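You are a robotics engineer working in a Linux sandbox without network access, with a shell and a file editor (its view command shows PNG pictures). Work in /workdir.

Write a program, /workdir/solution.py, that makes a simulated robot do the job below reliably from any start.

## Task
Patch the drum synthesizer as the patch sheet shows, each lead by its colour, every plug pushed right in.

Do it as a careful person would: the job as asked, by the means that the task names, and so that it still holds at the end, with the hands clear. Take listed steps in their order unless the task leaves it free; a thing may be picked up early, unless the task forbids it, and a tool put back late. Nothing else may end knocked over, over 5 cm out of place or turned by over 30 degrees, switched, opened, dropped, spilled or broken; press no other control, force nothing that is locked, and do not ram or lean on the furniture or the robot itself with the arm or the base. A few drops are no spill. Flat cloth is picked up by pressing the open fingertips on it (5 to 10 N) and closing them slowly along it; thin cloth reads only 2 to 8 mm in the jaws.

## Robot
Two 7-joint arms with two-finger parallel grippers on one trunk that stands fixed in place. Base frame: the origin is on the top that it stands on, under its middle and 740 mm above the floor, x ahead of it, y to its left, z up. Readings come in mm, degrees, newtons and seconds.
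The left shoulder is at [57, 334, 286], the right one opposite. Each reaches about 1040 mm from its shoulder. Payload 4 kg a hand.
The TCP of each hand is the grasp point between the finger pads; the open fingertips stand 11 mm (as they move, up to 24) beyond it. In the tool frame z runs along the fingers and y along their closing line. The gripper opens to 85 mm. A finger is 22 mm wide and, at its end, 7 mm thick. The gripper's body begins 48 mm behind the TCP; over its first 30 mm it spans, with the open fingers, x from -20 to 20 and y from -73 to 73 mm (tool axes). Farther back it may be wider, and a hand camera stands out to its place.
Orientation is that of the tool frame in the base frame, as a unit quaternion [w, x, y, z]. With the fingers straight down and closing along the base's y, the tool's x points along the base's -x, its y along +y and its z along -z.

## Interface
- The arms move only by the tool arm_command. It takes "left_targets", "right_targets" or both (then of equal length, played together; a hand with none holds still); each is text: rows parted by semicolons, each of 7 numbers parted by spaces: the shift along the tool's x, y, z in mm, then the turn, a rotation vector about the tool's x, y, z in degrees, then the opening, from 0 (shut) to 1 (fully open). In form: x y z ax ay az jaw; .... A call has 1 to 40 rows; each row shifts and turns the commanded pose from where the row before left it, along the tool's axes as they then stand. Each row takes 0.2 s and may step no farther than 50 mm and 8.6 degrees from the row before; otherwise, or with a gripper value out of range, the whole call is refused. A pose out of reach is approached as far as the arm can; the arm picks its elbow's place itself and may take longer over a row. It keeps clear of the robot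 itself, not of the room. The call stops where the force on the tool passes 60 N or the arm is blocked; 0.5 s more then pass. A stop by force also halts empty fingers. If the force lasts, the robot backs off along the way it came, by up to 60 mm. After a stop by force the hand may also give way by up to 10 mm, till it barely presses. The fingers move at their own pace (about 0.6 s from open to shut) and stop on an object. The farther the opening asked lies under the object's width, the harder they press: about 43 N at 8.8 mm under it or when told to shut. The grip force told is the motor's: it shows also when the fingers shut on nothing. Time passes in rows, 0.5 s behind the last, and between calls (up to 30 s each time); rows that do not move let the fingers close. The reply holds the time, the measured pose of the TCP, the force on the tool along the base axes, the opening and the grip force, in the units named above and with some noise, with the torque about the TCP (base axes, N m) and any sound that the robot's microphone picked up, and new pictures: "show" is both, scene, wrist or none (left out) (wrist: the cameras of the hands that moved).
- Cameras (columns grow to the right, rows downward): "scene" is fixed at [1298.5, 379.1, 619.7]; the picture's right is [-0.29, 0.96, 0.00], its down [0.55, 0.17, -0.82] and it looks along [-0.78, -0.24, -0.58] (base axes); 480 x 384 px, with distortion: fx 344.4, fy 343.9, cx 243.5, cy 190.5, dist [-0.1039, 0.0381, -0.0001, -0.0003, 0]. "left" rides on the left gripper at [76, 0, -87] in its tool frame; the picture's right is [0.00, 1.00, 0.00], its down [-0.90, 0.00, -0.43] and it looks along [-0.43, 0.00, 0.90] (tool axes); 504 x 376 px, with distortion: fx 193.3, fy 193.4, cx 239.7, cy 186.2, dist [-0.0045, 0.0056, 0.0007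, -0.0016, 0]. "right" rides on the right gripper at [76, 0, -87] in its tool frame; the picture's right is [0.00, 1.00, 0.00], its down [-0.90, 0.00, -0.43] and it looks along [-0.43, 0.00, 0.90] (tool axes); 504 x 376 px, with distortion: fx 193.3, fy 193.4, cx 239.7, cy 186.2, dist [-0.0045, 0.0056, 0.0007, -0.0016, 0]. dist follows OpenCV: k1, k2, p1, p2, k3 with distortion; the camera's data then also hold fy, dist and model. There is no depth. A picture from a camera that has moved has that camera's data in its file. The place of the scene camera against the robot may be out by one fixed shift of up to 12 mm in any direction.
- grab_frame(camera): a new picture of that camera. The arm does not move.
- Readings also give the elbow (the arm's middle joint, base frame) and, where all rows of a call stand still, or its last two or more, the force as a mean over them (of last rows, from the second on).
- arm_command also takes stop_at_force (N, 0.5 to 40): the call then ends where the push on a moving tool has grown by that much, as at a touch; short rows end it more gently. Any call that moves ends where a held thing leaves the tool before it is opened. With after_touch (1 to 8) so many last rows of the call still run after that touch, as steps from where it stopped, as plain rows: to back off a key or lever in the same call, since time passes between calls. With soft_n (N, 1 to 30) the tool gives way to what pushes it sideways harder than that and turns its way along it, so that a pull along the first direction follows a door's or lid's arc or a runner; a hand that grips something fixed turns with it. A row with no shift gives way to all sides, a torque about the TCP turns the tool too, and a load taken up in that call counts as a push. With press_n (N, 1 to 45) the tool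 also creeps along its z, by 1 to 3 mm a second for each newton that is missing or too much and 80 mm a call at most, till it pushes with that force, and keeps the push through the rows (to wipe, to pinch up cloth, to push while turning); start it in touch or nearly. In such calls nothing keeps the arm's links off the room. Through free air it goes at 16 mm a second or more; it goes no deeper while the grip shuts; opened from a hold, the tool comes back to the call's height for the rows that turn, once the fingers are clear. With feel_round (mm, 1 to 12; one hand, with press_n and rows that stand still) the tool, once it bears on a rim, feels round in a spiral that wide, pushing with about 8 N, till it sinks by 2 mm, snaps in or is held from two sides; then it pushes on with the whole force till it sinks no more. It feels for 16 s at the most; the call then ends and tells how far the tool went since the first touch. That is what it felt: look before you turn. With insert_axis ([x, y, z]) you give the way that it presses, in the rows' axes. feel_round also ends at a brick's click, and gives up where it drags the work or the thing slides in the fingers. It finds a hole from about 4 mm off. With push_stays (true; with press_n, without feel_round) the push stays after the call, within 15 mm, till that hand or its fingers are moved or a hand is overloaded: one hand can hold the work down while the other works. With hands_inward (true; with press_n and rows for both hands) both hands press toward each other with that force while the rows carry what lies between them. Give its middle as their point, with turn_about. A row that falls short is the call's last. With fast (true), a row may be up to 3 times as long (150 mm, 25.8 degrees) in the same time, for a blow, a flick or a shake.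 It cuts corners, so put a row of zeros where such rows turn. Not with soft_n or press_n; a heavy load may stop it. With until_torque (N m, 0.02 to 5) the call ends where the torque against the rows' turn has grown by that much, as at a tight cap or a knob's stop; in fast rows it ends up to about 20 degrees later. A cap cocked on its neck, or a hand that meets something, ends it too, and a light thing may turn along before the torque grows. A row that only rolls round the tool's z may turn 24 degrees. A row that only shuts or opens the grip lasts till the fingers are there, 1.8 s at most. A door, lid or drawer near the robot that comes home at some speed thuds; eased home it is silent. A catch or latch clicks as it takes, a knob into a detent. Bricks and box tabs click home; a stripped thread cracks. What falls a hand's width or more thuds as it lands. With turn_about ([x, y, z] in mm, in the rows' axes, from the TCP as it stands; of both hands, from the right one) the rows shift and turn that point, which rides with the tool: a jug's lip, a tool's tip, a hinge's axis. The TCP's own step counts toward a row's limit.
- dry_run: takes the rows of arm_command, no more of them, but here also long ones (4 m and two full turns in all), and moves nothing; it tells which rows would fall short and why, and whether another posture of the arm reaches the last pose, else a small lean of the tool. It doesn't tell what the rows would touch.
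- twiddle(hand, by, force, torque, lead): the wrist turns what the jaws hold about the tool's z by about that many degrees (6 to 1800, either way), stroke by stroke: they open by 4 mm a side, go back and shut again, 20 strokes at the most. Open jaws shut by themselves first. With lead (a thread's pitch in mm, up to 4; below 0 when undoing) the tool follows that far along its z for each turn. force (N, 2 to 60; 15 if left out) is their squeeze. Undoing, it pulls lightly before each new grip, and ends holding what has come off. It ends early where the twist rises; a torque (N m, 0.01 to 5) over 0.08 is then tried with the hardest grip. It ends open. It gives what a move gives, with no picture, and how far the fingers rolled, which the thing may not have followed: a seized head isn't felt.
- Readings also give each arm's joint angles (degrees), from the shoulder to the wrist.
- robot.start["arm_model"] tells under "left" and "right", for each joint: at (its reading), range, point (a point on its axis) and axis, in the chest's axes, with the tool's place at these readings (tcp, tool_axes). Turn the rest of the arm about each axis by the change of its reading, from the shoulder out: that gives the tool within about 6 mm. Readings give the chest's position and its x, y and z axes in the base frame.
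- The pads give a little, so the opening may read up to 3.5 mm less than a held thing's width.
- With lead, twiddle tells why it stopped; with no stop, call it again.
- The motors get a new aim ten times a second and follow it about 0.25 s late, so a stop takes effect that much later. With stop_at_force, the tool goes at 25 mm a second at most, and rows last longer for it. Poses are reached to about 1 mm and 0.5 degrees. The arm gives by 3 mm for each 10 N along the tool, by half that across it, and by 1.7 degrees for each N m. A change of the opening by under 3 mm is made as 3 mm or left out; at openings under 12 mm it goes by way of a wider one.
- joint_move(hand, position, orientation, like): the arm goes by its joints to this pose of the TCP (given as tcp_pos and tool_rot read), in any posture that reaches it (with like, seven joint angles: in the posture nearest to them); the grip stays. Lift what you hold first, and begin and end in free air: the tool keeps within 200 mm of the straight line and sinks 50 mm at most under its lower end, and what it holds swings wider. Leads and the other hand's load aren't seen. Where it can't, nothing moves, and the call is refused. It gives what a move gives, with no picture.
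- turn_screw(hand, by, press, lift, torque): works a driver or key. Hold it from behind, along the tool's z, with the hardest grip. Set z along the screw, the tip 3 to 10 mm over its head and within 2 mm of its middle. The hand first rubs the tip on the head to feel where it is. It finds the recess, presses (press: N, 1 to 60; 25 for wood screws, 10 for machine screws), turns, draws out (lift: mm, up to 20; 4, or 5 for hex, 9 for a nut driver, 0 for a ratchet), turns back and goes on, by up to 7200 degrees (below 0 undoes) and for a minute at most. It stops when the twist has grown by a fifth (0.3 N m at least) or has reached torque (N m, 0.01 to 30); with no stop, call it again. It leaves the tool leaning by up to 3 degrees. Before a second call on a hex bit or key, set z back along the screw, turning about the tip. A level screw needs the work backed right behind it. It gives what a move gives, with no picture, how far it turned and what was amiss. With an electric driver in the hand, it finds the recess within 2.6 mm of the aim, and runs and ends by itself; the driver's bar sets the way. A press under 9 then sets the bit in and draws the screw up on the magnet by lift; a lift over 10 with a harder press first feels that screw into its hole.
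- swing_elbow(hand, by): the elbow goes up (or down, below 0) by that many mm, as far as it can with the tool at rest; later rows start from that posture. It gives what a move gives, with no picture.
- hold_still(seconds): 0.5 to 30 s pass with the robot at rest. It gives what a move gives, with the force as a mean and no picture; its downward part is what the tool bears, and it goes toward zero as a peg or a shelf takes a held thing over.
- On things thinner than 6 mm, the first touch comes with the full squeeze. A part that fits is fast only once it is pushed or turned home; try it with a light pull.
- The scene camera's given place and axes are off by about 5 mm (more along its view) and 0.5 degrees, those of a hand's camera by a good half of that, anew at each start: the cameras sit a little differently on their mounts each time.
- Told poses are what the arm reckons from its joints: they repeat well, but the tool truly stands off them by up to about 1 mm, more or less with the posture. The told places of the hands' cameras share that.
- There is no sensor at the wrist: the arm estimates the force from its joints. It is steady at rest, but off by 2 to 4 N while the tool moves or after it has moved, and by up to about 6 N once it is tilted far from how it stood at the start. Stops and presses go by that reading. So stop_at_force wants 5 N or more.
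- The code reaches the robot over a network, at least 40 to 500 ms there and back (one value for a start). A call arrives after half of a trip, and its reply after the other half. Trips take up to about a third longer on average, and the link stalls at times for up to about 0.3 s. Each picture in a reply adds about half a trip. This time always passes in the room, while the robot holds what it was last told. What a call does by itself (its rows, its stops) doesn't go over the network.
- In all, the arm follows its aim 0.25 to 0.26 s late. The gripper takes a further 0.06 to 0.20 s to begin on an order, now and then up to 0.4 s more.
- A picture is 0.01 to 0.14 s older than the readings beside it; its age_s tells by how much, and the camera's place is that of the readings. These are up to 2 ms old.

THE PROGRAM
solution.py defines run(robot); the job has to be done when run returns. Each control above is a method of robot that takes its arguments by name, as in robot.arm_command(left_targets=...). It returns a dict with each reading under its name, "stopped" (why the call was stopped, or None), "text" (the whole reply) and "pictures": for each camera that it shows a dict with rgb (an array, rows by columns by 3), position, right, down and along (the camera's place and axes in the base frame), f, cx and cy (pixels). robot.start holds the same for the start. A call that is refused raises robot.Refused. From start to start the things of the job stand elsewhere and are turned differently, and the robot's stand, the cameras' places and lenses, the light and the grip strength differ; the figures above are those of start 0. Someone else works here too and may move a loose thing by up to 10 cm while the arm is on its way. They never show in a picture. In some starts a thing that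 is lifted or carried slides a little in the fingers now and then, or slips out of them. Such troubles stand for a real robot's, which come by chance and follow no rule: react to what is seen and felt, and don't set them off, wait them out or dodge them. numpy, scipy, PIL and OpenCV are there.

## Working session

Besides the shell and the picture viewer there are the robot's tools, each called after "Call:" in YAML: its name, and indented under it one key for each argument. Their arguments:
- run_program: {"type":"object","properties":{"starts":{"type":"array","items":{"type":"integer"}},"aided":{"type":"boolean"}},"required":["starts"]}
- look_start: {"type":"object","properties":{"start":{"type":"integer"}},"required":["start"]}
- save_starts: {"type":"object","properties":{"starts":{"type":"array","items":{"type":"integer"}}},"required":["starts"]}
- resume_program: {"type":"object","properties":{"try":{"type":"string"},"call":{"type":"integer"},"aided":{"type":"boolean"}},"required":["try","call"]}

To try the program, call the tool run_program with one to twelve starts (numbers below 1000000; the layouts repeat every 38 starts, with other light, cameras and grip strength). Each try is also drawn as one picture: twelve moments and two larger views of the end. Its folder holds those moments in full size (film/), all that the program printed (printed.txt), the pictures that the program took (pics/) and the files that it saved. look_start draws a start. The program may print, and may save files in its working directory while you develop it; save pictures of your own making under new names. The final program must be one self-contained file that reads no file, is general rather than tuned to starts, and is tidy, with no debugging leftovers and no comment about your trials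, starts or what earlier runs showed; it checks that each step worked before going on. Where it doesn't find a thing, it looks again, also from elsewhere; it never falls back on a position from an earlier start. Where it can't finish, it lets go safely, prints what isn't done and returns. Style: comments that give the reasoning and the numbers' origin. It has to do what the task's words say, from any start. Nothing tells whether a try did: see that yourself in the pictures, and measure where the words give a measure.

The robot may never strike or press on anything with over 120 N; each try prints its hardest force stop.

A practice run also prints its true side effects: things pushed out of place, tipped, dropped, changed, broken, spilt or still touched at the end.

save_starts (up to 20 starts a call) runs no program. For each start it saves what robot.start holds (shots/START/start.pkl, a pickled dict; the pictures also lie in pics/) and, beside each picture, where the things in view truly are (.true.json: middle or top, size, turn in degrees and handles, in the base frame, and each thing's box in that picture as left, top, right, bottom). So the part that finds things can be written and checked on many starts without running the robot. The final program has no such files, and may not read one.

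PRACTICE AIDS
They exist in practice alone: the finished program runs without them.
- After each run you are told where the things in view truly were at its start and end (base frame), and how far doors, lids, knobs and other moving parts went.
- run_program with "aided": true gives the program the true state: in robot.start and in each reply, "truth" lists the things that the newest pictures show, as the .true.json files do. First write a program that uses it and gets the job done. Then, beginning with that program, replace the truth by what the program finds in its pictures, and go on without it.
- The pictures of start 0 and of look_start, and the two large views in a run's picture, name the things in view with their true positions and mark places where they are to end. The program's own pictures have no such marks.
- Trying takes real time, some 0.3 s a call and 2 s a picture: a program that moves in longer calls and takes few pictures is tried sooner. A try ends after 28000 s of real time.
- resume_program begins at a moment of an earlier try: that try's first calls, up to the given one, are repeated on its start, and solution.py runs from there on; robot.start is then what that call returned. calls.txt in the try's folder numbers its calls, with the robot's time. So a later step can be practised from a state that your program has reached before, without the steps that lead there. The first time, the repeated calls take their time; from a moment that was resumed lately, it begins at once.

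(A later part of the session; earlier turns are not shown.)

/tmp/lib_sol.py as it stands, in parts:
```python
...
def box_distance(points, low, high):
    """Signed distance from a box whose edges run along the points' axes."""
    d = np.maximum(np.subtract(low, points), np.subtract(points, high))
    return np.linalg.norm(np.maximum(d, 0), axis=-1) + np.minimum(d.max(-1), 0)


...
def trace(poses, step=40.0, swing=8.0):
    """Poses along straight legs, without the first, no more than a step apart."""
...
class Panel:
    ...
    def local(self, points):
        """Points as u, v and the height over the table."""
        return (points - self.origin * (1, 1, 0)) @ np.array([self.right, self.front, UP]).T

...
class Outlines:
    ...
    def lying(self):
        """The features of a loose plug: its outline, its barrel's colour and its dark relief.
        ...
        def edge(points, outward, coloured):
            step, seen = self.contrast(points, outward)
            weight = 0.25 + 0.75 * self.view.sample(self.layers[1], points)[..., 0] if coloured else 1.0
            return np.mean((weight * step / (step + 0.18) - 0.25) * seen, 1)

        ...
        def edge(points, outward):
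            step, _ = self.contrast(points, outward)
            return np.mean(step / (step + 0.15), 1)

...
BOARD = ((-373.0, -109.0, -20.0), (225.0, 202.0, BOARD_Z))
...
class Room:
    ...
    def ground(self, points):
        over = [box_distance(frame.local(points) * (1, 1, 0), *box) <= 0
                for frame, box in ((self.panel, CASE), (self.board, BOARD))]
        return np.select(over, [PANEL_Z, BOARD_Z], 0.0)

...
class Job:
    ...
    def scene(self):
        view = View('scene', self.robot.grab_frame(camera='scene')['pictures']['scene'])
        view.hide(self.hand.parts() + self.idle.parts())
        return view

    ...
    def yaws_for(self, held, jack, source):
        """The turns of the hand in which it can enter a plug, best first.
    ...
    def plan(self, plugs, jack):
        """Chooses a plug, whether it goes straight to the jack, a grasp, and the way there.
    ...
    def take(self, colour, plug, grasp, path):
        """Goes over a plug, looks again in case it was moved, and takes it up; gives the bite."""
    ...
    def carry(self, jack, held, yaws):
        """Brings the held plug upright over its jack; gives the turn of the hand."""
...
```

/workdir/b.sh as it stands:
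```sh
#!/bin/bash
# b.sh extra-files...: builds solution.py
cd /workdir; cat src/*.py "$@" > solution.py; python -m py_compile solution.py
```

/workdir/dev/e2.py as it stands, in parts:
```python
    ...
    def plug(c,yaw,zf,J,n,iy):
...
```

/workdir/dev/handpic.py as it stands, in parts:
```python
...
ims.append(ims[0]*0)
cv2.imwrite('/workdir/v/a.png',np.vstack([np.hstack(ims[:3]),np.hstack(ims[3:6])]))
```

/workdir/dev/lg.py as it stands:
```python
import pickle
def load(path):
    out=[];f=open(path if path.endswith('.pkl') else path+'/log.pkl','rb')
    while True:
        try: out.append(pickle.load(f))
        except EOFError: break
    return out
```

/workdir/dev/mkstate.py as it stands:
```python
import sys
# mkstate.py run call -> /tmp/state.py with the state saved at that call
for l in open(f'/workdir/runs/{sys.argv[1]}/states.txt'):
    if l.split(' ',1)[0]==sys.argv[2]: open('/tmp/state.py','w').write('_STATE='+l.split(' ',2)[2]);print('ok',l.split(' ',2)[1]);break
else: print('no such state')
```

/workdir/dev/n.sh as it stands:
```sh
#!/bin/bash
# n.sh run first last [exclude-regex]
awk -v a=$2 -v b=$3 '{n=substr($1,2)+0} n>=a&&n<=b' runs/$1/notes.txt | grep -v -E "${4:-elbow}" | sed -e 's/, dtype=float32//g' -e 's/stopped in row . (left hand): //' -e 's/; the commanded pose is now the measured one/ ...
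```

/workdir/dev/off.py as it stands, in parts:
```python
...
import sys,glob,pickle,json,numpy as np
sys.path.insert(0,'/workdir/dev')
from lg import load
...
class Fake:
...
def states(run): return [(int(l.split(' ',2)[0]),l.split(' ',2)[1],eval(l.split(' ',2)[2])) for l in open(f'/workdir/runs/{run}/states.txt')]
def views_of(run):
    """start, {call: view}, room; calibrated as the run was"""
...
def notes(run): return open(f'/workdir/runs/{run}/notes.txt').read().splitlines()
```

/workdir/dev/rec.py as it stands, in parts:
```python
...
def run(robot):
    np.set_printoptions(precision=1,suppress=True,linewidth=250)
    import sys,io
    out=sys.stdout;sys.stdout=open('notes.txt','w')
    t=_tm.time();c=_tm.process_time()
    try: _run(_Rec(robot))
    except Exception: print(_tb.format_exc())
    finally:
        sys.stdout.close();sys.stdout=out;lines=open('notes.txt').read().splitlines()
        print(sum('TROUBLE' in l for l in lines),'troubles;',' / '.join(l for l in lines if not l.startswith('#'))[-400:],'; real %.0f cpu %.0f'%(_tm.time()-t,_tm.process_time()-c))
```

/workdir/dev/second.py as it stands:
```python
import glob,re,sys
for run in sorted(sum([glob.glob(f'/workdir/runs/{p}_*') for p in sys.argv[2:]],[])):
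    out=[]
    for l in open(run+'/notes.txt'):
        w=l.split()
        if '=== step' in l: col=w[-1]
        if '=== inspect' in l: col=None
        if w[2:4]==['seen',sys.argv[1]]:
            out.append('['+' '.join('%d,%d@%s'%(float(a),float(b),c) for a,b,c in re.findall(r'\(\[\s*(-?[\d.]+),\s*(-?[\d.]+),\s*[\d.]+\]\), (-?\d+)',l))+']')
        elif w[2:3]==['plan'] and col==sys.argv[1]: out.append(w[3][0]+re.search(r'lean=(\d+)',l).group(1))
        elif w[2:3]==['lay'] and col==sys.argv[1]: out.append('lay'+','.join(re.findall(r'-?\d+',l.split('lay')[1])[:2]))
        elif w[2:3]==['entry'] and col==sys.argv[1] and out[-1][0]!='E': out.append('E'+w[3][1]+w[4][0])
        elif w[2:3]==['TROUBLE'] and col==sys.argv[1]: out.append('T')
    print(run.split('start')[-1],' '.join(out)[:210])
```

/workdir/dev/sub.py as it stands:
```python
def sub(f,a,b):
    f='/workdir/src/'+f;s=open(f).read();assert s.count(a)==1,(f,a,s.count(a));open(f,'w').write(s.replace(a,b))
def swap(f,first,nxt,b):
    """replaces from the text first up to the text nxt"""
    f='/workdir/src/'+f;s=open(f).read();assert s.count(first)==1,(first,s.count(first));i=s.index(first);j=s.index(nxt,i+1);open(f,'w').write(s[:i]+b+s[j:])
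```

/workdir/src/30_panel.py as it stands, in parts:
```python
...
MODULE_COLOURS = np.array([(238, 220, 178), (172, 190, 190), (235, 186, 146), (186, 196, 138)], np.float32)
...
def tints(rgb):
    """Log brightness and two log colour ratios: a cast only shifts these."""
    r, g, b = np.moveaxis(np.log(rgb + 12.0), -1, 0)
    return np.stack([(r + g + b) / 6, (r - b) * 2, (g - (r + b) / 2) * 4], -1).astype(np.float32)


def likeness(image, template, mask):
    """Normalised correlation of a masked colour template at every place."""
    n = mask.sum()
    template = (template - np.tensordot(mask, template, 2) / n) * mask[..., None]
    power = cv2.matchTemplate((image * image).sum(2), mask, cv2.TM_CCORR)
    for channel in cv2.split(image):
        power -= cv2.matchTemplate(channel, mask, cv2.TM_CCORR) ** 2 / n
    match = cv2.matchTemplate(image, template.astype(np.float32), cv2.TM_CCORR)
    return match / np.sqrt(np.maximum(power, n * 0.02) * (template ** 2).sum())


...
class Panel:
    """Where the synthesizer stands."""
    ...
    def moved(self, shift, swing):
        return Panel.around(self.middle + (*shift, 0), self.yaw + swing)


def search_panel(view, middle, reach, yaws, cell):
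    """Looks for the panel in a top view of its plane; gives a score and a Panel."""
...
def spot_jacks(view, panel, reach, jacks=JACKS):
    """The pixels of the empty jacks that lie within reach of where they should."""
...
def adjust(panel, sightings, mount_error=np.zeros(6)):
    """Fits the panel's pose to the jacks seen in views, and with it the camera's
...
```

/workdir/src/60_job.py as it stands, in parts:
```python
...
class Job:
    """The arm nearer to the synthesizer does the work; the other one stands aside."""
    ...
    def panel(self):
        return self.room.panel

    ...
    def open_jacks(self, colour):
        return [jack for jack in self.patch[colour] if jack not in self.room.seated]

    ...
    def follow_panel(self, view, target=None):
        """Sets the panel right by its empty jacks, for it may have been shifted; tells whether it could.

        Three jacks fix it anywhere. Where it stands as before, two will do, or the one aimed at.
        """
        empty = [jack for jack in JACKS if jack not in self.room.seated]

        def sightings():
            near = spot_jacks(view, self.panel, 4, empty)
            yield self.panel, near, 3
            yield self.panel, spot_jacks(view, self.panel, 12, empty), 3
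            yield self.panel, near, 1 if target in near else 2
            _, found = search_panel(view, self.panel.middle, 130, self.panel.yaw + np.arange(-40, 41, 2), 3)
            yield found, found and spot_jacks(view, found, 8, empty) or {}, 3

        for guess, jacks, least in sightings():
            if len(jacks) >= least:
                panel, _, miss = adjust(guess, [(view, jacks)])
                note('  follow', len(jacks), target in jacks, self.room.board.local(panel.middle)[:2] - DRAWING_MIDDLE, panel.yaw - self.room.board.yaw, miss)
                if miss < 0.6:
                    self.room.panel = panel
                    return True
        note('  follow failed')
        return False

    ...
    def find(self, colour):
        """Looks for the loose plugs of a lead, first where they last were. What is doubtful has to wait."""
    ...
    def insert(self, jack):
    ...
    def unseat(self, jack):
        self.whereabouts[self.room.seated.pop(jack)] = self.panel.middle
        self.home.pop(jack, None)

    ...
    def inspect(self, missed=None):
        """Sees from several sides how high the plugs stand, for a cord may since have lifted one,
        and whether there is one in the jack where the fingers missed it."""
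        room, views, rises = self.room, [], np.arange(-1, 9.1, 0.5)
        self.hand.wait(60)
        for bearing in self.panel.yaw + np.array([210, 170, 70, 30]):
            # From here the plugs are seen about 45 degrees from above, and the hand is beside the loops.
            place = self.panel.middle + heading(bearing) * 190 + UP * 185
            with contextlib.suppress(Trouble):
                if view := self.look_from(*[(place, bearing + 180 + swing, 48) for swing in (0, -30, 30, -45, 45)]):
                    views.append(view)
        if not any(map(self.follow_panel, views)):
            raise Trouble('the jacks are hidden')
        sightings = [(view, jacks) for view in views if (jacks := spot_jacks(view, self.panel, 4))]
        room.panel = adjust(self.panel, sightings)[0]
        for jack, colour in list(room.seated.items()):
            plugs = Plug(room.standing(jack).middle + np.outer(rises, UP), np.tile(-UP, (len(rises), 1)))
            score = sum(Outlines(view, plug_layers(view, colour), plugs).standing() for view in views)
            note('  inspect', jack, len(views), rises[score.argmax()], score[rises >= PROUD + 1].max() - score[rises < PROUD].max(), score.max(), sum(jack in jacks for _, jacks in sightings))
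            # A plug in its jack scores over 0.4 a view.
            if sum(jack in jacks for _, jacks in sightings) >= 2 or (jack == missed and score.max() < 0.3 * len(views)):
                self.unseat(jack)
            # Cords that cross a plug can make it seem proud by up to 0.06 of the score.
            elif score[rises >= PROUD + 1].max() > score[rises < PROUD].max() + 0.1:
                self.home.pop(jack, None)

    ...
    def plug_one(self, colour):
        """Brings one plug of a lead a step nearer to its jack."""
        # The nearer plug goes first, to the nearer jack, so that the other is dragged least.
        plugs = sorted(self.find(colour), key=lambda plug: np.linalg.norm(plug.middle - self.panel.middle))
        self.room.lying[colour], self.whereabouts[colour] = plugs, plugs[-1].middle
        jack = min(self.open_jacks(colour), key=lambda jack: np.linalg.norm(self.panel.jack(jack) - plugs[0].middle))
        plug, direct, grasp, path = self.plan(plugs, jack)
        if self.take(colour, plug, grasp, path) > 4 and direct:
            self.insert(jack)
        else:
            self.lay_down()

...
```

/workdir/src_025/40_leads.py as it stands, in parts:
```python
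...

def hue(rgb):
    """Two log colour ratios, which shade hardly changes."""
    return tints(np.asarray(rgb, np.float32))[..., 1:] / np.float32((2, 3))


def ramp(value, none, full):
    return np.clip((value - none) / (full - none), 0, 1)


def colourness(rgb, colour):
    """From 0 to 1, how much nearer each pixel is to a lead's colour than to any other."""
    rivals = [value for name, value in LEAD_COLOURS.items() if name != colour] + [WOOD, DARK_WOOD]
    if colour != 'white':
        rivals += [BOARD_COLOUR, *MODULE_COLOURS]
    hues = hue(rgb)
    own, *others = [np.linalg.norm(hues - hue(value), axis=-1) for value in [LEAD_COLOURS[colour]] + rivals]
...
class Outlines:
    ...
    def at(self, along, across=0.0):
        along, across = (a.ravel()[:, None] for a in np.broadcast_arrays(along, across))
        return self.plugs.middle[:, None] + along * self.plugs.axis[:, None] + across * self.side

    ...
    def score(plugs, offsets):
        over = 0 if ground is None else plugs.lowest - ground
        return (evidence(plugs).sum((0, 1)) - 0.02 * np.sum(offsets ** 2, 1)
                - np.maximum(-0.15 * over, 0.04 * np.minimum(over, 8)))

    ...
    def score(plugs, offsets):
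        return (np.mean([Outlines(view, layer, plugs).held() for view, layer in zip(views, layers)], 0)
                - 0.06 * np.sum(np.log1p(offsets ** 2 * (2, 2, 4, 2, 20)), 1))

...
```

```bash
cd /workdir && cat > /tmp/e.py <<'EOF'
import sys;sys.path.insert(0,'/workdir/dev')
from sub import *
sub('40_leads.py','''def hue(rgb):
    """Two log colour ratios, which shade hardly changes."""
    return tints(np.asarray(rgb, np.float32))[..., 1:] / np.float32((2, 3))


''','')
sub('30_panel.py','''def likeness(image''','''def hue(rgb):
    """Two log colour ratios, which shade hardly changes."""
    return tints(np.asarray(rgb, np.float32))[..., 1:] / np.float32((2, 3))


def without_leads(view):
    """A balanced view with only the panel's own pale hues left, for the leads' strong ones would drown them."""
    own = np.vstack([hue(MODULE_COLOURS), (0, 0)])
    pale = np.linalg.norm(hue(view.rgb)[..., None, :] - own, axis=-1).min(-1) < 0.2
    view = copy.copy(view)
    view.seen = view.seen * cv2.erode(np.float32(pale), np.ones((3, 3)))
    return view


def likeness(image''')
sub('60_job.py','''        Three jacks fix it anywhere. Where it stands as before, two will do, or the one aimed at.
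''','''        Three jacks fix it anywhere. Two will do where it stands as before or where its modules
        are seen, and so will the one aimed at, if that has not moved.
''')
sub('60_job.py','''            _, found = search_panel(view, self.panel.middle, 130, self.panel.yaw + np.arange(-40, 41, 2), 3)
            yield found, found and spot_jacks(view, found, 8, empty) or {}, 3
''','''            yaws = self.panel.yaw + np.arange(-40, 41, 2)
            if found := search_panel(without_leads(view), self.panel.middle, 130, yaws, 3)[1]:
                yield found, spot_jacks(view, found, 8, empty), 2
''')
sub('60_job.py','''        room.panel = adjust(self.panel, sightings)[0]
''','''        room.panel = adjust(self.panel, sightings)[0]
''')
sub('60_job.py','''            # A plug in its jack scores over 0.4 a view.
            if sum(jack in jacks for _, jacks in sightings) >= 2 or (jack == missed and score.max() < 0.3 * len(views)):
                self.unseat(jack)
''','''            # A plug in its jack scores over 0.3 a view. Any one sign that it is gone may deceive.
            signs = [jack in jacks for _, jacks in sightings] + [jack == missed, score.max() < 0.3 * len(views)]
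            if sum(signs) >= 2:
                self.unseat(jack)
''')
EOF
python /tmp/e.py && cd dev && cat > j7.py <<'EOF'
from off import *
import off
def note(*a): print('   ',*a)
off.note=note
for run,calls in (('025_start58',(1516,1521,1528,1534,1132,1136,1140)),('025_start49',(931,934,939,942))):
    st,V,room=views_of(run);S=states(run)
    for c in calls:
        d=[s for s in S if s[0]<=c][-1][2]
        j=Job(Fake(st));j.room=room;room.panel=Panel(*d['panel']);room.seated=d['seated']
        print(run,c,j.follow_panel(V[c],(3,0)))
EOF
python j7.py; cd ..; ./b.sh dev/rec.py
```

```text
      follow 3 False [36.2 -6.6] 4.109429156472565 0.21986507540569397
025_start58 1516 True
      follow 3 False [37.1 -6.4] 4.109629807753429 0.011817943460316617
025_start58 1521 True
      follow 2 False [36.8 -7.8] 4.7733091580369305 0.07621178007046339
025_start58 1528 True
      follow 2 False [36.6 -6.1] 4.0691912636315095 0.03678049867765576
025_start58 1534 True
      follow 3 False [36.6 -6.1] 3.9868457446302514 0.09174668759092101
025_start58 1132 True
      follow 3 False [36.2 -6.1] 4.208645568058721 0.150284894442701
025_start58 1136 True
      follow 3 False [36.7 -5.9] 3.988002457737039 0.04688930375390844
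025_start58 1140 True
      follow 2 True [1.5 1.6] 0.21769483923344524 0.07379691690274333
025_start49 931 True
      follow failed
025_start49 934 False
      follow failed
025_start49 939 False
      follow 2 True [0.7 1.9] 0.0513448875410063 0.04446724643557095
025_start49 942 True
```

```bash
cd /workdir && for r in runs/02[245]*; do python - "$r" <<'EOF'
import sys,re,numpy as np
r=sys.argv[1];m=0;last=''
for l in open(r+'/notes.txt'):
    if 'follow' in l and '[' in l:
        v=np.array(re.search(r'\[(.*?)\]',l).group(1).split(),float);m=max(m,np.hypot(*v))
t=[ [float(x) for x in re.findall(r'\[(.*?)\]',l)[2].split()] for l in open(r+'/notes.txt') if ' take ' in l]
print(r,round(m,1),'max take shift',round(max([np.hypot(a[0],a[1]) for a in t] or [0]),1),sum('no longer' in l for l in open(r+'/notes.txt')))
EOF
done; python dev/second.py white 025 | tail -30; dev/n.sh 025_start56 574 660
```

```text
runs/022_start0 3.1 max take shift 3.7 0
runs/022_start1 1.6 max take shift 2.2 0
runs/022_start10 3.8 max take shift 1.9 0
runs/022_start14 2.0 max take shift 6.1 1
runs/022_start19 2.1 max take shift 1.7 0
runs/022_start25 4.8 max take shift 1.5 0
runs/022_start28 4.1 max take shift 4.5 1
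runs/022_start31 3.1 max take shift 11.8 0
runs/022_start4 3.4 max take shift 1.5 0
runs/022_start7 1.7 max take shift 1.7 0
runs/024_start1 1.5 max take shift 1.8 0
runs/024_start10 2.6 max take shift 2.0 0
runs/024_start2 4.1 max take shift 5.8 0
runs/024_start28 2.6 max take shift 0.9 0
runs/024_start3 2.4 max take shift 1.4 0
runs/024_start31 3.0 max take shift 1.3 0
runs/024_start5 3.6 max take shift 2.4 0
runs/024_start6 3.5 max take shift 1.6 0
runs/024_start7 2.3 max take shift 3.1 0
runs/024_start8 4.3 max take shift 5.2 0
runs/025_start47 2.0 max take shift 1.4 0
runs/025_start49 2.8 max take shift 6.6 0
runs/025_start50 2.2 max take shift 1.3 0
runs/025_start51 3.1 max take shift 1.4 0
runs/025_start53 2.8 max take shift 1.0 0
runs/025_start54 3.1 max take shift 1.8 0
runs/025_start55 4.8 max take shift 1.3 0
runs/025_start56 2.7 max take shift 6.6 4
runs/025_start57 2.2 max take shift 1.3 0
runs/025_start58 3.5 max take shift 8.0 9
runs/025_start59 3.2 max take shift 2.4 0
runs/025_start63 1.6 max take shift 2.9 1
47 [322,-154@2 359,-200@2] d63 E23 [354,-36@112] d58 E01
49 [406,-81@12 434,-134@13] d63 E23 [358,3@102] d53 E01
50 [352,-1@13 379,-54@13] d63 E23 [372,32@95] d63 lay375,0 [380,1@101] d58 E01
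51 [325,-90@-7 359,-135@0] d58 E23 [360,-7@105] d58 E01
53 [343,-42@6 376,-91@7] d63 E23 [365,7@112] d63 T [392,1@100] d63 E01
54 [355,22@31 359,-38@35] d63 E23 [357,67@117] d63 T [357,66@115] b40 lay375,0 [376,5@129] d58 T [377,6@131] b20 lay375,-30 [372,-22@144] d58 T [372,-21@144] b20 lay375,-60 [362,-42@148] d63 T [363,-42@149] b20 la
55 [369,-145@3 407,-192@2] d63 E23 [354,-24@112] d58 E01
56 [365,-23@3 402,-70@3] d63 E23 [-12,-28@75] r0 T [147,88@-68] [149,103@-48] [-12,-27@73] [172,73@160] [72,124@131] [-22,17@83] d63 T [35,132@-98] [175,157@-95] [171,73@159] [-13,-27@68] r0 T [-8,100@68] [149,103
57 [384,-53@4 419,-102@5] d63 T [384,-53@4 419,-102@5] d63 E23 [311,24@104] d44 E01
58 [238,-118@90 270,-71@82] b20 lay310,-60 [239,-119@87 295,-72@62] d44 E23 [232,-122@119] b20 lay375,-60 [333,-44@95] d48 E01
59 [330,-48@-24 384,-74@-25] d63 E23 [361,33@93] d53 E01
63 [398,-44@16 372,8@12] d63 E23 [373,39@92] d63 E01
#574 1158s === step white
#584 1174s seen white [(5.6, ([365., -23., 7.]), 3, 0, ([3. , 3.1])), (5.6, ([402., -70., 7.]), 3, -1, ([3.1, 2.9]))]
#586 1174s plan direct 0 Grasp(lean=63, skew=0, flipped=False, handle='barrel', bite=(6.401122129982594))
#590 1187s take white [366.2 -22.8 7.1] [ 76.3 -64.7 -0.6] [ 0.5 0.6 -0. ] [2.8]
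#593 1192s grip 13.90 28.0 6.42 [-0.4 -0. -0.4] [ 0.3 -0.1 1.4]
#596 1194s carry (2, 3) -125.00 190.00 0 []
#599 1209s follow 3 True [2. 0.7] -0.30 0.05
#599 1209s held white [-0. 0. -0.5] [ 1. -0.3 -1.1] -1.60
#602 1212s follow 3 True [2. 0.9] -0.47 0.20
#602 1212s held white [ 0. 0.1 -0.7] [ 0.9 -0.1 -1.2] -1.32
#606 1219s entry (2, 3) -28.32 [ 0.3 0.6 -19.2] [-0.4 -0.9 0.1] [ 2.4 -0.5 0.5] 13.90 it sank and bears again, or is held from
#612 1226s stop F [701.8 132.5 123.5] -142.08 -0.33 [0.8 0. 2.8] to [701.1 132.6 106.5]
#612 1226s touch 10.00 5 0 10.30 [0.8 0. 2.8]
#614 1229s press 9.60 7.90 [1. 0.1] [-14.6 5.7 44.2] 
#615 1231s boost -0.50 7.90 [-8.2 3.7 33.8] heard: snap None
#624 1256s stop F [701.5 132.6 113. ] -142.19 0.03 [2.1 0.4 2. ] to [701.1 132.6 106.5]
#624 1256s touch -0.50 10 12 10.80 [2.1 0.4 2. ]
#630 1322s stop F [701.5 132.1 113. ] -142.08 0.03 [0.4 0.5 2.3] to [701.1 132.6 106.5]
#630 1322s touch -0.50 5 60 11.30 [0.4 0.5 2.3]
#635 1334s === step white
```

```bash
cd /workdir && python dev/mkstate.py 025_start56 574 && cat > dev/film.py <<'EOF'
# scene pictures along the carry
_carry=Job.carry
def _c(j,jack,held,yaws):
    mv=j.move
    def move(*poses,step=48.0):
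        path=trace([j.hand.pose,*map(j.hand.unwound,poses)],step,8.0)
        n=max(len(path)//7,1)
        for k in range(0,len(path),n):
            mv(*path[k:k+n],step=step);j.scene()
    j.move=move
    try: return _carry(j,jack,held,yaws)
    finally: del j.move
Job.carry=_c
class _Done(Exception): pass
def _ins(j,jack):
    held=j.holding[1].held();j.carry(jack,held,j.yaws_for(held,jack,j.hand.p));raise _Done()
Job.insert=_ins
EOF
./b.sh dev/rec.py /tmp/state.py dev/film.py
```

```text
ok white
```

Call:
resume_program:
  try: "025_start56"
  call: 574

```text
start 56: the program ran to its end; ended at 1219 s after 41 calls; force stops 3, the hardest at 79 N; side effects: ds white lead a is still touched; picture: runs/026_start56/film.png
truly, at the start (base frame, mm): synth lead middle [523.0, 462.0, 3.0]; synth lead plug middle [664.0, 397.0, 7.0], turned 72.0 degrees; synth lead plug middle [632.0, 447.0, 7.0], turned 72.0 degrees; synth lead middle [449.0, 67.0, 14.0]; synth lead plug middle [550.0, -51.0, 18.0], turned 47.0 degrees; synth lead plug middle [542.0, 8.0, 18.0], turned 46.0 degrees; synth lead middle [346.0, -41.0, 14.0]; synth lead plug middle [446.0, -160.0, 18.0], turned 47.0 degrees; synth lead plug middle [439.0, -101.0, 18.0], turned 46.0 degrees; synth lead middle [398.0, 13.0, 14.0]; synth lead plug middle [498.0, -106.0, 18.0], turned 47.0 degrees; synth lead plug middle [491.0, -46.0, 18.0], turned 46.0 degrees; synth lead middle [664.0, 535.0, 3.0]; synth lead plug middle [767.0, 419.0, 7.0], turned 48.0 degrees; synth lead plug middle [758.0, 478.0, 7.0], turned 48.0 degrees; synth lead middle [294.0, -96.0, 14.0]
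truly, at the end (base frame, mm): synth lead middle [518.0, 120.0, 83.0]; synth lead plug middle [562.0, 187.0, 65.0], turned -43.0 degrees; synth lead middle [684.0, 194.0, 89.0]; synth lead plug middle [600.0, 228.0, 65.0], turned -76.0 degrees; synth lead middle [589.0, 244.0, 96.0]; synth lead middle [625.0, 268.0, 99.0]; synth lead plug middle [672.0, 237.0, 65.0], turned -121.0 degrees; synth lead middle [791.0, 255.0, 127.0]; synth lead plug middle [701.0, 131.0, 176.0], turned -53.0 degrees; synth lead plug middle [908.0, 396.0, -13.0], turned 141.0 degrees; synth lead middle [673.0, 233.0, 119.0]; synth lead plug middle [739.0, 174.0, 65.0], turned -75.0 degrees; synth lead plug middle [667.0, 165.0, 65.0], turned -51.0 degrees; drum synthesizer middle [616.0, 175.0, 43.0], turned 46.0 degrees; brown work board middle [506.0, 59.0, 6.0], turned 47.0 degrees
0 troubles; line 1944, in _po /     return _plug_one(j,colour) /   File "solution.py", line 1823, in plug_one /     self.insert(jack) /     ~~~~~~~~~~~^^^^^^ /   File "solution.py", line 1980, in _ins /     held=j.holding[1].held();j.carry(jack,held,j.yaws_for(held,jack,j.hand.p));raise _Done() /                                                                                ^^^^^^^^^^^^^ / <run_path>._Done /  ; real 86 cpu 3
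```

```bash
cd /workdir && cat runs/026_start56/notes.txt | head -20; cat > dev/scn.py <<'EOF'
import sys;sys.path.insert(0,'/workdir/dev')
from lg import load
import cv2,numpy as np
# scn.py run x0 y0 x1 y1 scale cols : crops of all scene pictures
run=sys.argv[1];x0,y0,x1,y1=map(int,sys.argv[2:6]);sc=float(sys.argv[6]);cols=int(sys.argv[7]);ims=[]
for i,(n,k,r) in enumerate(load('/workdir/runs/'+run)):
    p=r.get('pictures',{}).get('scene')
    if p is not None:
        c=cv2.resize(np.ascontiguousarray(p['rgb'][y0:y1,x0:x1,::-1]),None,fx=sc,fy=sc,interpolation=cv2.INTER_CUBIC);cv2.putText(c,str(i),(5,18),0,0.55,(0,255,255),2);ims.append(c)
while len(ims)%cols: ims.append(ims[0]*0)
cv2.imwrite('/workdir/v/a.png',np.vstack([np.hstack(ims[i:i+cols]) for i in range(0,len(ims),cols)]))
EOF
python dev/scn.py 026_start56 150 110 390 340 1.8 4
```

```text
#0 0s === step white
#10 1175s   seen white [(5.6, ([365., -23.,   7.]), 3, 1, ([3. , 3.1], dtype=float32)), (5.6, ([402., -70.,   7.]), 2, -1, ([3.1, 2.9], dtype=float32))]
#12 1175s   plan direct 0 Grasp(lean=63, skew=0, flipped=False, handle='barrel', bite=(6.5794937158349))
#17 1191s   elbow 28.78 3.28 [-36.   54.2  -9.1  82.8 -77.   52.1 128.7]
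#19 1192s take white [366.2 -22.8   7.2] [ 75.9 -65.1  -1.5] [ 0.7  0.4 -0. ] [2.9]
#22 1196s   grip 13.90 27.7 6.13 [0.8 0.  0.5] [ 0.6 -0.6  0.1]
#25 1198s   carry (2, 3) -125.00 190.00 0 []
Traceback (most recent call last):
  File "solution.py", line 1959, in run
    try: _run(_Rec(robot))
         ~~~~^^^^^^^^^^^^^
  File "solution.py", line 1902, in run
    job.work()
    ~~~~~~~~^^
  File "solution.py", line 1876, in work
    self.attempt(self.plug_one, colour)
    ~~~~~~~~~~~~^^^^^^^^^^^^^^^^^^^^^^^
  File "solution.py", line 1852, in attempt
    step(*arguments)
    ~~~~^^^^^^^^^^^^
```

View /workdir/v/a.png

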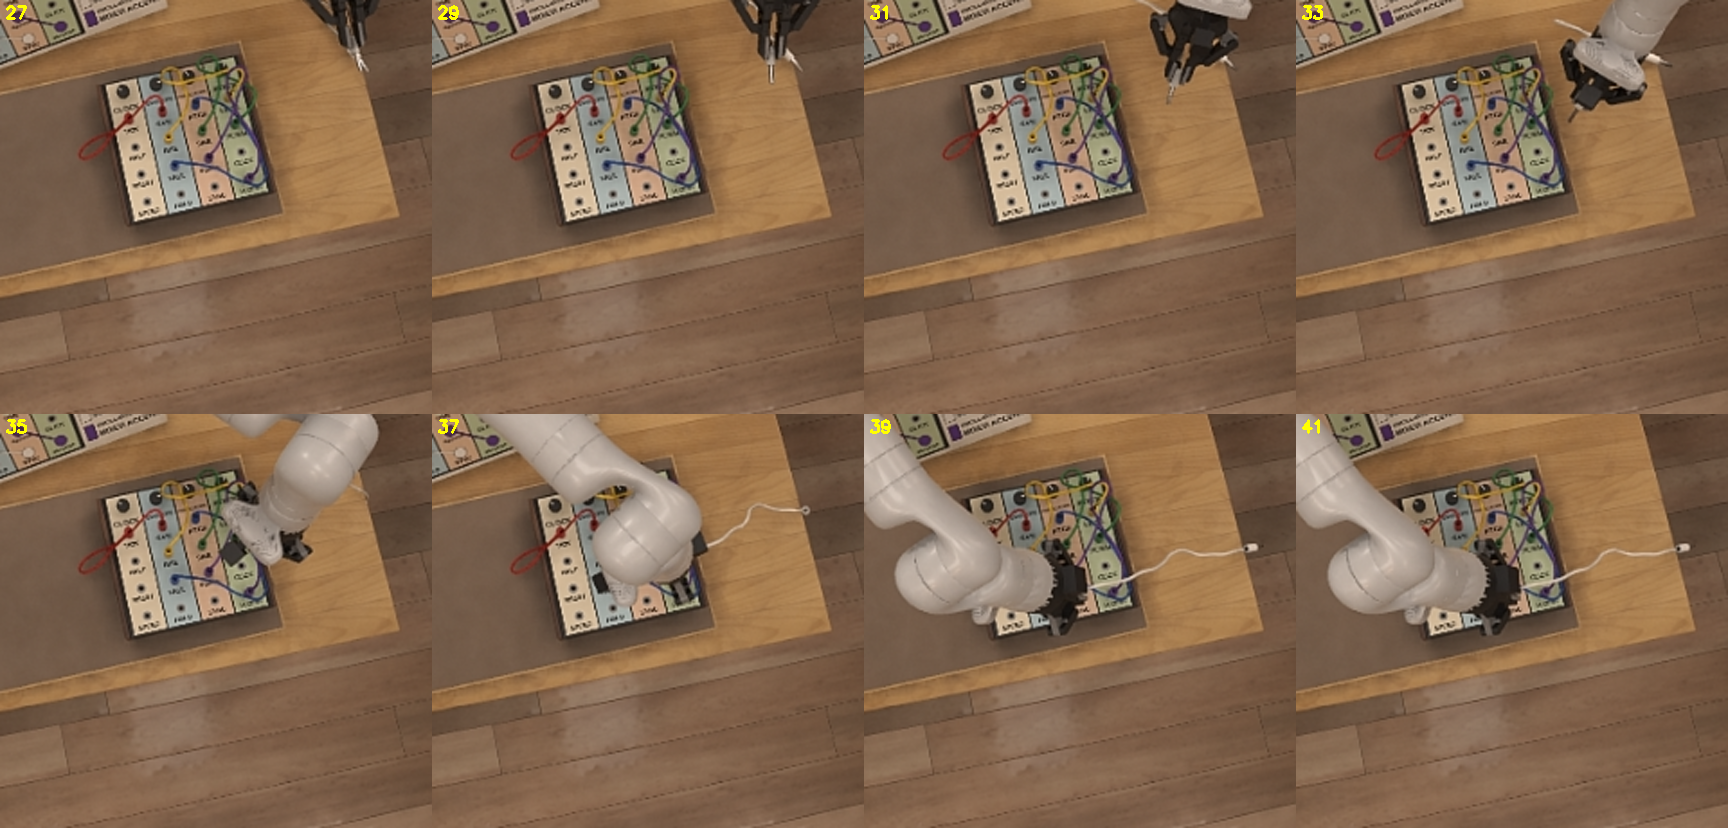

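```bash
cd /workdir && cat > /tmp/e.py <<'EOF'
import sys;sys.path.insert(0,'/workdir/dev')
from sub import *
sub('60_job.py','''        # The nearer plug goes first, to the nearer jack, so that the other is dragged least.
        plugs = sorted(self.find(colour), key=lambda plug: np.linalg.norm(plug.middle - self.panel.middle))
        self.room.lying[colour], self.whereabouts[colour] = plugs, plugs[-1].middle
        jack = min(self.open_jacks(colour), key=lambda jack: np.linalg.norm(self.panel.jack(jack) - plugs[0].middle))
''','''        plugs = sorted(self.find(colour), key=lambda plug: np.linalg.norm(plug.middle - self.panel.middle))
        self.room.lying[colour], self.whereabouts[colour] = plugs, plugs[-1].middle
        # The nearer plug goes first, to the nearer jack, so that the other is dragged least. Off the board,
        # though, the unbending cord can swing the other over the table's edge; the farther jack draws it back.
        choose = min if self.room.ground(plugs[-1].middle) else max
        jack = choose(self.open_jacks(colour), key=lambda jack: np.linalg.norm(self.panel.jack(jack) - plugs[0].middle))
''')
EOF
python /tmp/e.py; ./b.sh dev/rec.py /tmp/state.py dev/film.py; python - <<'EOF'
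import sys;sys.path.insert(0,'/workdir/dev')
from off import *
import os,collections
C=collections.Counter()
for run in sorted(os.listdir('/workdir/runs')):
    if run[:3] in('024','025'):
        d=states(run)[0][2];pan=Panel(*d['panel']);print(run,{c:(tuple(''.join(map(str,j)) for j in J),pan.local(np.array(d['where'][c]))[:2].round().astype(int).tolist() if c in d['where'] else None) for c,J in sorted(d['patch'].items())})
EOF
```

```text
024_start1 {'blue': (('12', '20'), [-106, 123]), 'green': (('21', '31'), [-181, 123]), 'purple': (('22', '33'), [-330, 123]), 'red': (('00', '10'), [281, -72]), 'white': (('01', '23'), [382, 27]), 'yellow': (('11', '30'), [-256, 123])}
024_start10 {'blue': (('12', '20'), [-106, 122]), 'green': (('21', '31'), [-181, 122]), 'purple': (('22', '33'), [-329, 122]), 'red': (('00', '10'), [297, -68]), 'white': (('01', '23'), [381, 38]), 'yellow': (('11', '30'), [-255, 122])}
024_start2 {'blue': (('12', '20'), [-106, 123]), 'green': (('21', '31'), [-181, 122]), 'purple': (('22', '33'), [-330, 122]), 'red': (('00', '10'), [312, -80]), 'white': (('01', '23'), [400, -105]), 'yellow': (('11', '30'), [-256, 122])}
024_start28 {'blue': (('12', '20'), [-106, 123]), 'green': (('21', '31'), [-180, 123]), 'purple': (('22', '33'), [-330, 123]), 'red': (('00', '10'), [277, -163]), 'white': (('01', '23'), [341, -70]), 'yellow': (('11', '30'), [-256, 123])}
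024_start3 {'blue': (('12', '20'), [-106, 122]), 'green': (('21', '31'), [-181, 123]), 'purple': (('22', '33'), [-330, 123]), 'red': (('00', '10'), [283, -96]), 'white': (('01', '23'), [391, -98]), 'yellow': (('11', '30'), [-256, 122])}
024_start31 {'blue': (('12', '20'), [-107, 122]), 'green': (('21', '31'), [-181, 122]), 'purple': (('22', '33'), [-331, 122]), 'red': (('00', '10'), [290, -135]), 'white': (('01', '23'), [366, -45]), 'yellow': (('11', '30'), [-256, 122])}
024_start5 {'blue': (('12', '20'), [-107, 123]), 'green': (('21', '31'), [-182, 123]), 'purple': (('22', '33'), [-331, 123]), 'red': (('00', '10'), [279, -123]), 'white': (('01', '23'), [403, -170]), 'yellow': (('11', '30'), [-256, 123])}
024_start6 {'blue': (('12', '20'), [-106, 123]), 'green': (('21', '31'), [-181, 123]), 'purple': (('22', '33'), [-330, 123]), 'red': (('00', '10'), [268, -118]), 'white': (('01', '23'), [359, -123]), 'yellow': (('11', '30'), [-256, 123])}
024_start7 {'blue': (('12', '20'), [-106, 123]), 'green': (('21', '31'), [-181, 122]), 'purple': (('22', '33'), [-331, 123]), 'red': (('00', '10'), [335, -137]), 'white': (('01', '23'), [408, -73]), 'yellow': (('11', '30'), [-256, 123])}
024_start8 {'blue': (('12', '20'), [-106, 123]), 'green': (('21', '31'), [-181, 123]), 'purple': (('22', '33'), [-330, 123]), 'red': (('00', '10'), [317, -61]), 'white': (('01', '23'), [391, -92]), 'yellow': (('11', '30'), [-256, 123])}
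025_start47 {'blue': (('12', '20'), [-106, 123]), 'green': (('21', '31'), [-181, 123]), 'purple': (('22', '33'), [-330, 123]), 'red': (('00', '10'), [270, -82]), 'white': (('01', '23'), [342, -175]), 'yellow': (('11', '30'), [-255, 123])}
025_start49 {'blue': (('12', '20'), [-107, 124]), 'green': (('21', '31'), [-182, 124]), 'purple': (('22', '33'), [-350, 147]), 'red': (('00', '10'), None), 'white': (('01', '23'), [408, -83]), 'yellow': (('11', '30'), None)}
025_start50 {'blue': (('12', '20'), [-107, 122]), 'green': (('21', '31'), [-181, 122]), 'purple': (('22', '33'), [-331, 123]), 'red': (('00', '10'), [286, -113]), 'white': (('01', '23'), [367, -26]), 'yellow': (('11', '30'), [-256, 123])}
025_start51 {'blue': (('12', '20'), [-106, 122]), 'green': (('21', '31'), [-199, 145]), 'purple': (('22', '33'), [-330, 122]), 'red': (('00', '10'), [284, -158]), 'white': (('01', '23'), [341, -110]), 'yellow': (('11', '30'), [-256, 122])}
025_start53 {'blue': (('12', '20'), [-106, 123]), 'green': (('21', '31'), [-181, 123]), 'purple': (('22', '33'), [-330, 123]), 'red': (('00', '10'), [274, -94]), 'white': (('01', '23'), [360, -65]), 'yellow': (('11', '30'), [-255, 123])}
025_start54 {'blue': (('12', '20'), [-106, 123]), 'green': (('21', '31'), [-181, 123]), 'purple': (('22', '33'), [-330, 123]), 'red': (('00', '10'), [288, -94]), 'white': (('01', '23'), [358, -6]), 'yellow': (('11', '30'), [-256, 123])}
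025_start55 {'blue': (('12', '20'), [-106, 124]), 'green': (('21', '31'), [-200, 146]), 'purple': (('22', '33'), [-330, 124]), 'red': (('00', '10'), [298, -90]), 'white': (('01', '23'), [389, -168]), 'yellow': (('11', '30'), [-256, 124])}
025_start56 {'blue': (('12', '20'), [-106, 124]), 'green': (('21', '31'), [-181, 124]), 'purple': (('22', '33'), [-330, 124]), 'red': (('00', '10'), [282, -109]), 'white': (('01', '23'), [383, -45]), 'yellow': (('11', '30'), [-255, 124])}
025_start57 {'blue': (('12', '20'), [-106, 122]), 'green': (('21', '31'), [-181, 122]), 'purple': (('22', '33'), [-330, 122]), 'red': (('00', '10'), [289, -77]), 'white': (('01', '23'), [402, -75]), 'yellow': (('11', '30'), [-275, 146])}
025_start58 {'blue': (('12', '20'), [-106, 122]), 'green': (('21', '31'), [-181, 122]), 'purple': (('22', '33'), [-330, 122]), 'red': (('00', '10'), [297, -132]), 'white': (('01', '23'), [406, -51]), 'yellow': (('11', '30'), [-256, 122])}
025_start59 {'blue': (('12', '20'), [-106, 123]), 'green': (('21', '31'), [-181, 123]), 'purple': (('22', '33'), [-330, 123]), 'red': (('00', '10'), [286, -159]), 'white': (('01', '23'), [358, -59]), 'yellow': (('11', '30'), [-256, 123])}
025_start63 {'blue': (('12', '20'), [-106, 123]), 'green': (('21', '31'), [-181, 123]), 'purple': (('22', '33'), [-330, 123]), 'red': (('00', '10'), [274, -50]), 'white': (('01', '23'), [386, -14]), 'yellow': (('11', '30'), [-256, 123])}
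```

Call:
resume_program:
  try: "025_start56"
  call: 574

```text
start 56: the program ran to its end; ended at 1217 s after 40 calls; force stops 0; side effects: ds white lead a is still touched; picture: runs/027_start56/film.png
truly, at the start (base frame, mm): synth lead middle [523.0, 462.0, 3.0]; synth lead plug middle [664.0, 397.0, 7.0], turned 72.0 degrees; synth lead plug middle [632.0, 447.0, 7.0], turned 72.0 degrees; synth lead middle [449.0, 67.0, 14.0]; synth lead plug middle [550.0, -51.0, 18.0], turned 47.0 degrees; synth lead plug middle [542.0, 8.0, 18.0], turned 46.0 degrees; synth lead middle [346.0, -41.0, 14.0]; synth lead plug middle [446.0, -160.0, 18.0], turned 47.0 degrees; synth lead plug middle [439.0, -101.0, 18.0], turned 46.0 degrees; synth lead middle [398.0, 13.0, 14.0]; synth lead plug middle [498.0, -106.0, 18.0], turned 47.0 degrees; synth lead plug middle [491.0, -46.0, 18.0], turned 46.0 degrees; synth lead middle [664.0, 535.0, 3.0]; synth lead plug middle [767.0, 419.0, 7.0], turned 48.0 degrees; synth lead plug middle [758.0, 478.0, 7.0], turned 48.0 degrees; synth lead middle [294.0, -96.0, 14.0]
truly, at the end (base frame, mm): synth lead middle [518.0, 120.0, 83.0]; synth lead middle [684.0, 194.0, 89.0]; synth lead plug middle [600.0, 228.0, 65.0], turned -76.0 degrees; synth lead middle [587.0, 243.0, 95.0]; synth lead plug middle [639.0, 269.0, 65.0], turned -81.0 degrees; synth lead plug middle [595.0, 156.0, 65.0], turned -52.0 degrees; synth lead middle [625.0, 268.0, 99.0]; synth lead plug middle [672.0, 237.0, 65.0], turned -121.0 degrees; synth lead plug middle [634.0, 197.0, 65.0], turned -34.0 degrees; synth lead middle [615.0, 244.0, 134.0]; synth lead plug middle [557.0, 114.0, 176.0], turned -44.0 degrees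; synth lead plug middle [754.0, 354.0, 15.0], turned 125.0 degrees; synth lead middle [672.0, 232.0, 119.0]; synth lead plug middle [739.0, 174.0, 65.0], turned -75.0 degrees; synth lead plug middle [667.0, 165.0, 65.0], turned -51.0 degrees; drum synthesizer middle [616.0, 175.0, 43.0], turned 46.0 degrees
0 troubles; line 1946, in _po /     return _plug_one(j,colour) /   File "solution.py", line 1825, in plug_one /     self.insert(jack) /     ~~~~~~~~~~~^^^^^^ /   File "solution.py", line 1982, in _ins /     held=j.holding[1].held();j.carry(jack,held,j.yaws_for(held,jack,j.hand.p));raise _Done() /                                                                                ^^^^^^^^^^^^^ / <run_path>._Done /  ; real 94 cpu 3
```

```bash
cd /workdir && cat > dev/exp.py <<'EOF'
def _p1(self, colour):
    plugs = sorted(self.find(colour), key=lambda plug: -np.linalg.norm(plug.middle - self.panel.middle))
    self.room.lying[colour], self.whereabouts[colour] = plugs, plugs[-1].middle
    jack = min(self.open_jacks(colour), key=lambda jack: np.linalg.norm(self.panel.jack(jack) - plugs[0].middle))
    plug, direct, grasp, path = self.plan(plugs, jack)
    self.take(colour, plug, grasp, path);self.insert(jack)
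Job.plug_one=_p1
EOF
sed -i 's/raise _Done()/sys.exit()/; s/^class _Done.*/import sys/' dev/film.py; sed -i 's/except Exception: print(_tb.format_exc())/except SystemExit: pass\n    except Exception: print(_tb.format_exc())/' dev/rec.py; ./b.sh dev/rec.py /tmp/state.py dev/film.py dev/exp.py; python dev/second.py red 02[45] | cut -c1-150
```

```text
1 [255,-44@-2 304,-101@-2] d63 E10 [269,-53@71] b20 lay-230,-60 [-219,-63@-89] d63 E00
10 [265,-50@-9 325,-91@2] d63 E10 [340,16@51] d63 lay-230,-0 [-223,-9@-79] d58 E00
2 [297,-56@13 324,-108@14] d58 E10 [313,-70@86] d44 E00
28 [267,-135@21 282,-194@19] d63 lay310,30 [325,-139@71 316,32@24] d63 E10 [302,-111@102] d53 E00
3 [266,-72@14 292,-125@15] d63 E10 [305,-90@97] b20 lay-230,-60 [-211,-61@-80] d63 E00
31 [264,-118@-8 309,-157@-9] d63 E10 [300,-95@97] d44 E00
5 [267,-97@18 290,-152@19] d63 E10 [291,-111@107] b20 lay-230,-60 [-188,-72@-98] d58 E00
6 [249,-95@4 284,-142@5] d58 E10 [292,-83@93] b20 T [309,-78@97] r20 lay-230,-60 [-221,-55@-110] d63 E00
7 [311,-120@-12 358,-156@-11] d63 E10 [317,-71@86] d44 E00
8 [295,-40@-2 335,-85@-2] d63 E10 [317,-54@79] d53 E00
47 [250,-58@3 287,-106@3] d63 E10 [294,-67@82] b20 lay-230,-60 [-210,-62@-79] d63 E00
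49 [318,-45@9 349,-96@9] d63 E10 [313,-60@85] b20 lay-230,-60 [-161,-61@-73] d58 E00
50 [271,-87@12 298,-139@13] d63 E10 [281,-85@94] b20 lay-230,-60 [-196,-62@-78] d58 E00
51 [263,-136@0 300,-183@2] d63 E10 [269,-114@99] d58 E00
53 [260,-68@16 284,-122@16] d58 E10 [295,-73@87] b20 lay-230,-60 [-169,-63@-74] d53 E00
54 [273,-69@15 297,-123@15] d63 E10 [290,-100@43] d63 lay-230,-60 [-217,-62@-84] d63 E00
55 [273,-73@-13 320,-110@-10] d63 E10 [316,-63@82] d48 E00
56 [272,-81@25 286,-139@26] d58 E10 [303,-97@98] d44 E00
57 [265,-58@-7 310,-97@-7] d58 E10 [311,-31@69] d44 E00
58 [270,-117@-16 320,-149@-17] d63 E10 [300,-112@46] d63 E00
59 [260,-141@-12 307,-178@-12] d63 E10 [294,-104@101] d44 E00
63 [253,-26@-7 291,-76@20] d58 E10 [288,-5@99] b20 T [285,-8@64] d58 E00
```

Call:
resume_program:
  try: "025_start56"
  call: 574

```text
start 56: the program ran to its end; ended at 1213 s after 40 calls; force stops 0; side effects: ds white lead b is still touched; picture: runs/028_start56/film.png
truly, at the start (base frame, mm): synth lead middle [523.0, 462.0, 3.0]; synth lead plug middle [664.0, 397.0, 7.0], turned 72.0 degrees; synth lead plug middle [632.0, 447.0, 7.0], turned 72.0 degrees; synth lead middle [449.0, 67.0, 14.0]; synth lead plug middle [550.0, -51.0, 18.0], turned 47.0 degrees; synth lead plug middle [542.0, 8.0, 18.0], turned 46.0 degrees; synth lead middle [346.0, -41.0, 14.0]; synth lead plug middle [446.0, -160.0, 18.0], turned 47.0 degrees; synth lead plug middle [439.0, -101.0, 18.0], turned 46.0 degrees; synth lead middle [398.0, 13.0, 14.0]; synth lead plug middle [498.0, -106.0, 18.0], turned 47.0 degrees; synth lead plug middle [491.0, -46.0, 18.0], turned 46.0 degrees; synth lead middle [664.0, 535.0, 3.0]; synth lead plug middle [767.0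, 419.0, 7.0], turned 48.0 degrees; synth lead plug middle [758.0, 478.0, 7.0], turned 48.0 degrees; synth lead middle [294.0, -96.0, 14.0]
truly, at the end (base frame, mm): synth lead middle [518.0, 120.0, 83.0]; synth lead plug middle [562.0, 187.0, 65.0], turned -43.0 degrees; synth lead middle [684.0, 194.0, 89.0]; synth lead plug middle [600.0, 228.0, 65.0], turned -76.0 degrees; synth lead middle [589.0, 244.0, 96.0]; synth lead middle [625.0, 268.0, 99.0]; synth lead plug middle [672.0, 237.0, 65.0], turned -121.0 degrees; synth lead middle [710.0, 247.0, 155.0]; synth lead plug middle [779.0, 355.0, 9.0], turned -40.0 degrees; synth lead plug middle [701.0, 131.0, 175.0], turned -52.0 degrees; synth lead middle [673.0, 233.0, 119.0]; synth lead plug middle [739.0, 174.0, 65.0], turned -75.0 degrees; synth lead plug middle [667.0, 165.0, 65.0], turned -51.0 degrees; drum synthesizer middle [616.0, 175.0, 43.0], turned 46.0 degrees; brown work board middle [506.0, 59.0, 6.0], turned 47.0 degrees
0 troubles;  ; real 71 cpu 3
```

```bash
cd /workdir && python dev/scn.py 028_start56 150 90 390 290 1.8 4
```

```text
(no output)
```

View /workdir/v/a.png

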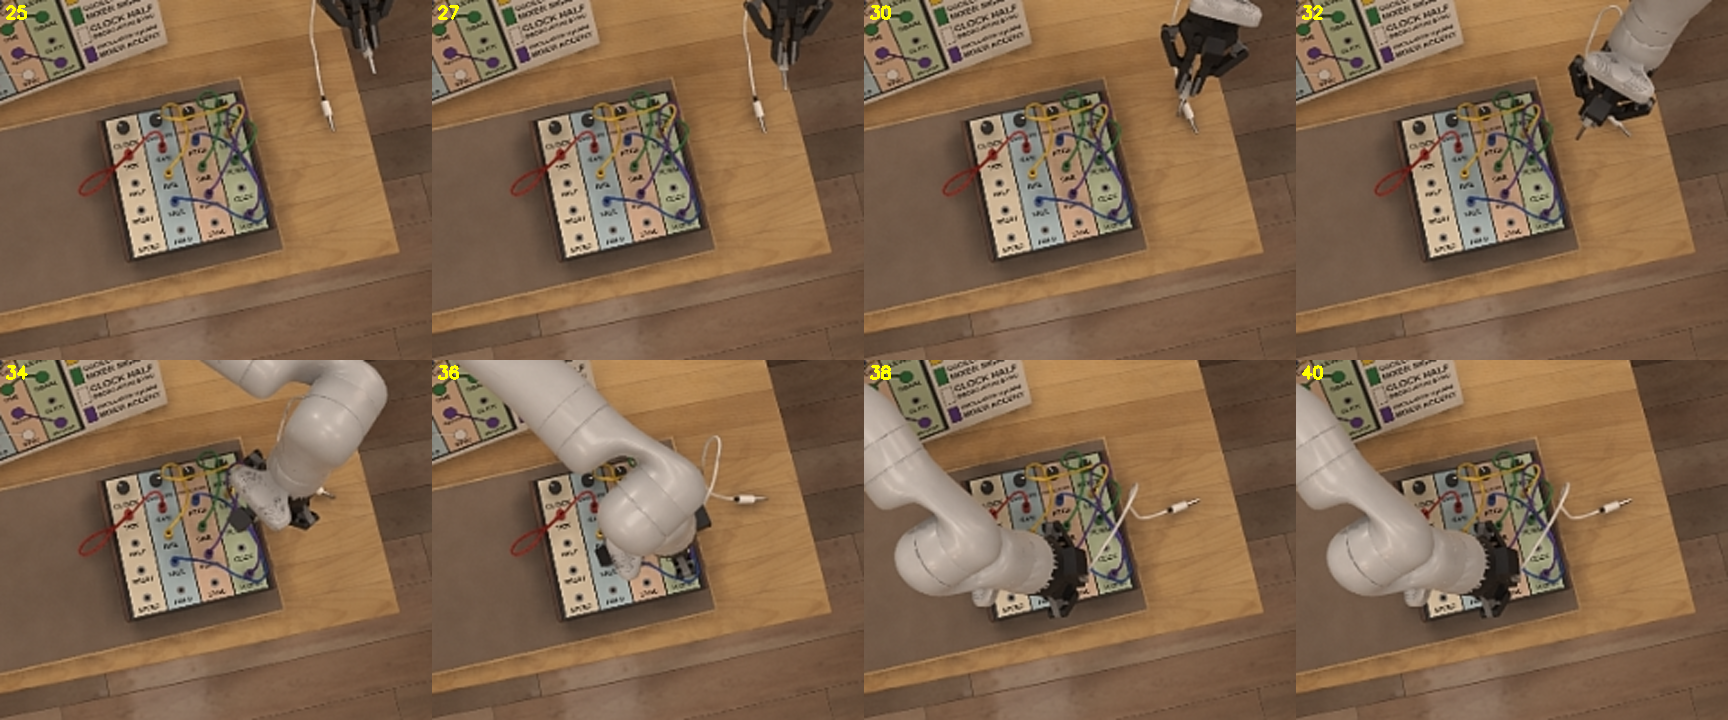

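```bash
cd /workdir && cat > /tmp/e.py <<'EOF'
import sys;sys.path.insert(0,'/workdir/dev')
from sub import *
swap('60_job.py','''        plugs = sorted(self.find(colour), key=lambda plug: np.linalg.norm(plug.middle - self.panel.middle))''','''        plug, direct, grasp, path = self.plan(plugs, jack)''','''        # The nearer plug goes first, to the nearer jack, so that the other is dragged least. But a hand's
        # width off the board the table may end, and the unbending cord would swing the outer plug over its edge.
        plugs = sorted(self.find(colour), key=lambda plug: np.linalg.norm(plug.middle - self.panel.middle))
        if box_distance(self.room.board.local(plugs[-1].middle), *BOARD) > 125:
            plugs.reverse()
        self.room.lying[colour], self.whereabouts[colour] = plugs, plugs[-1].middle
        jack = min(self.open_jacks(colour), key=lambda jack: np.linalg.norm(self.panel.jack(jack) - plugs[0].middle))
''')
EOF
python /tmp/e.py; ./b.sh dev/rec.py /tmp/state.py
```

```text
(no output)
```

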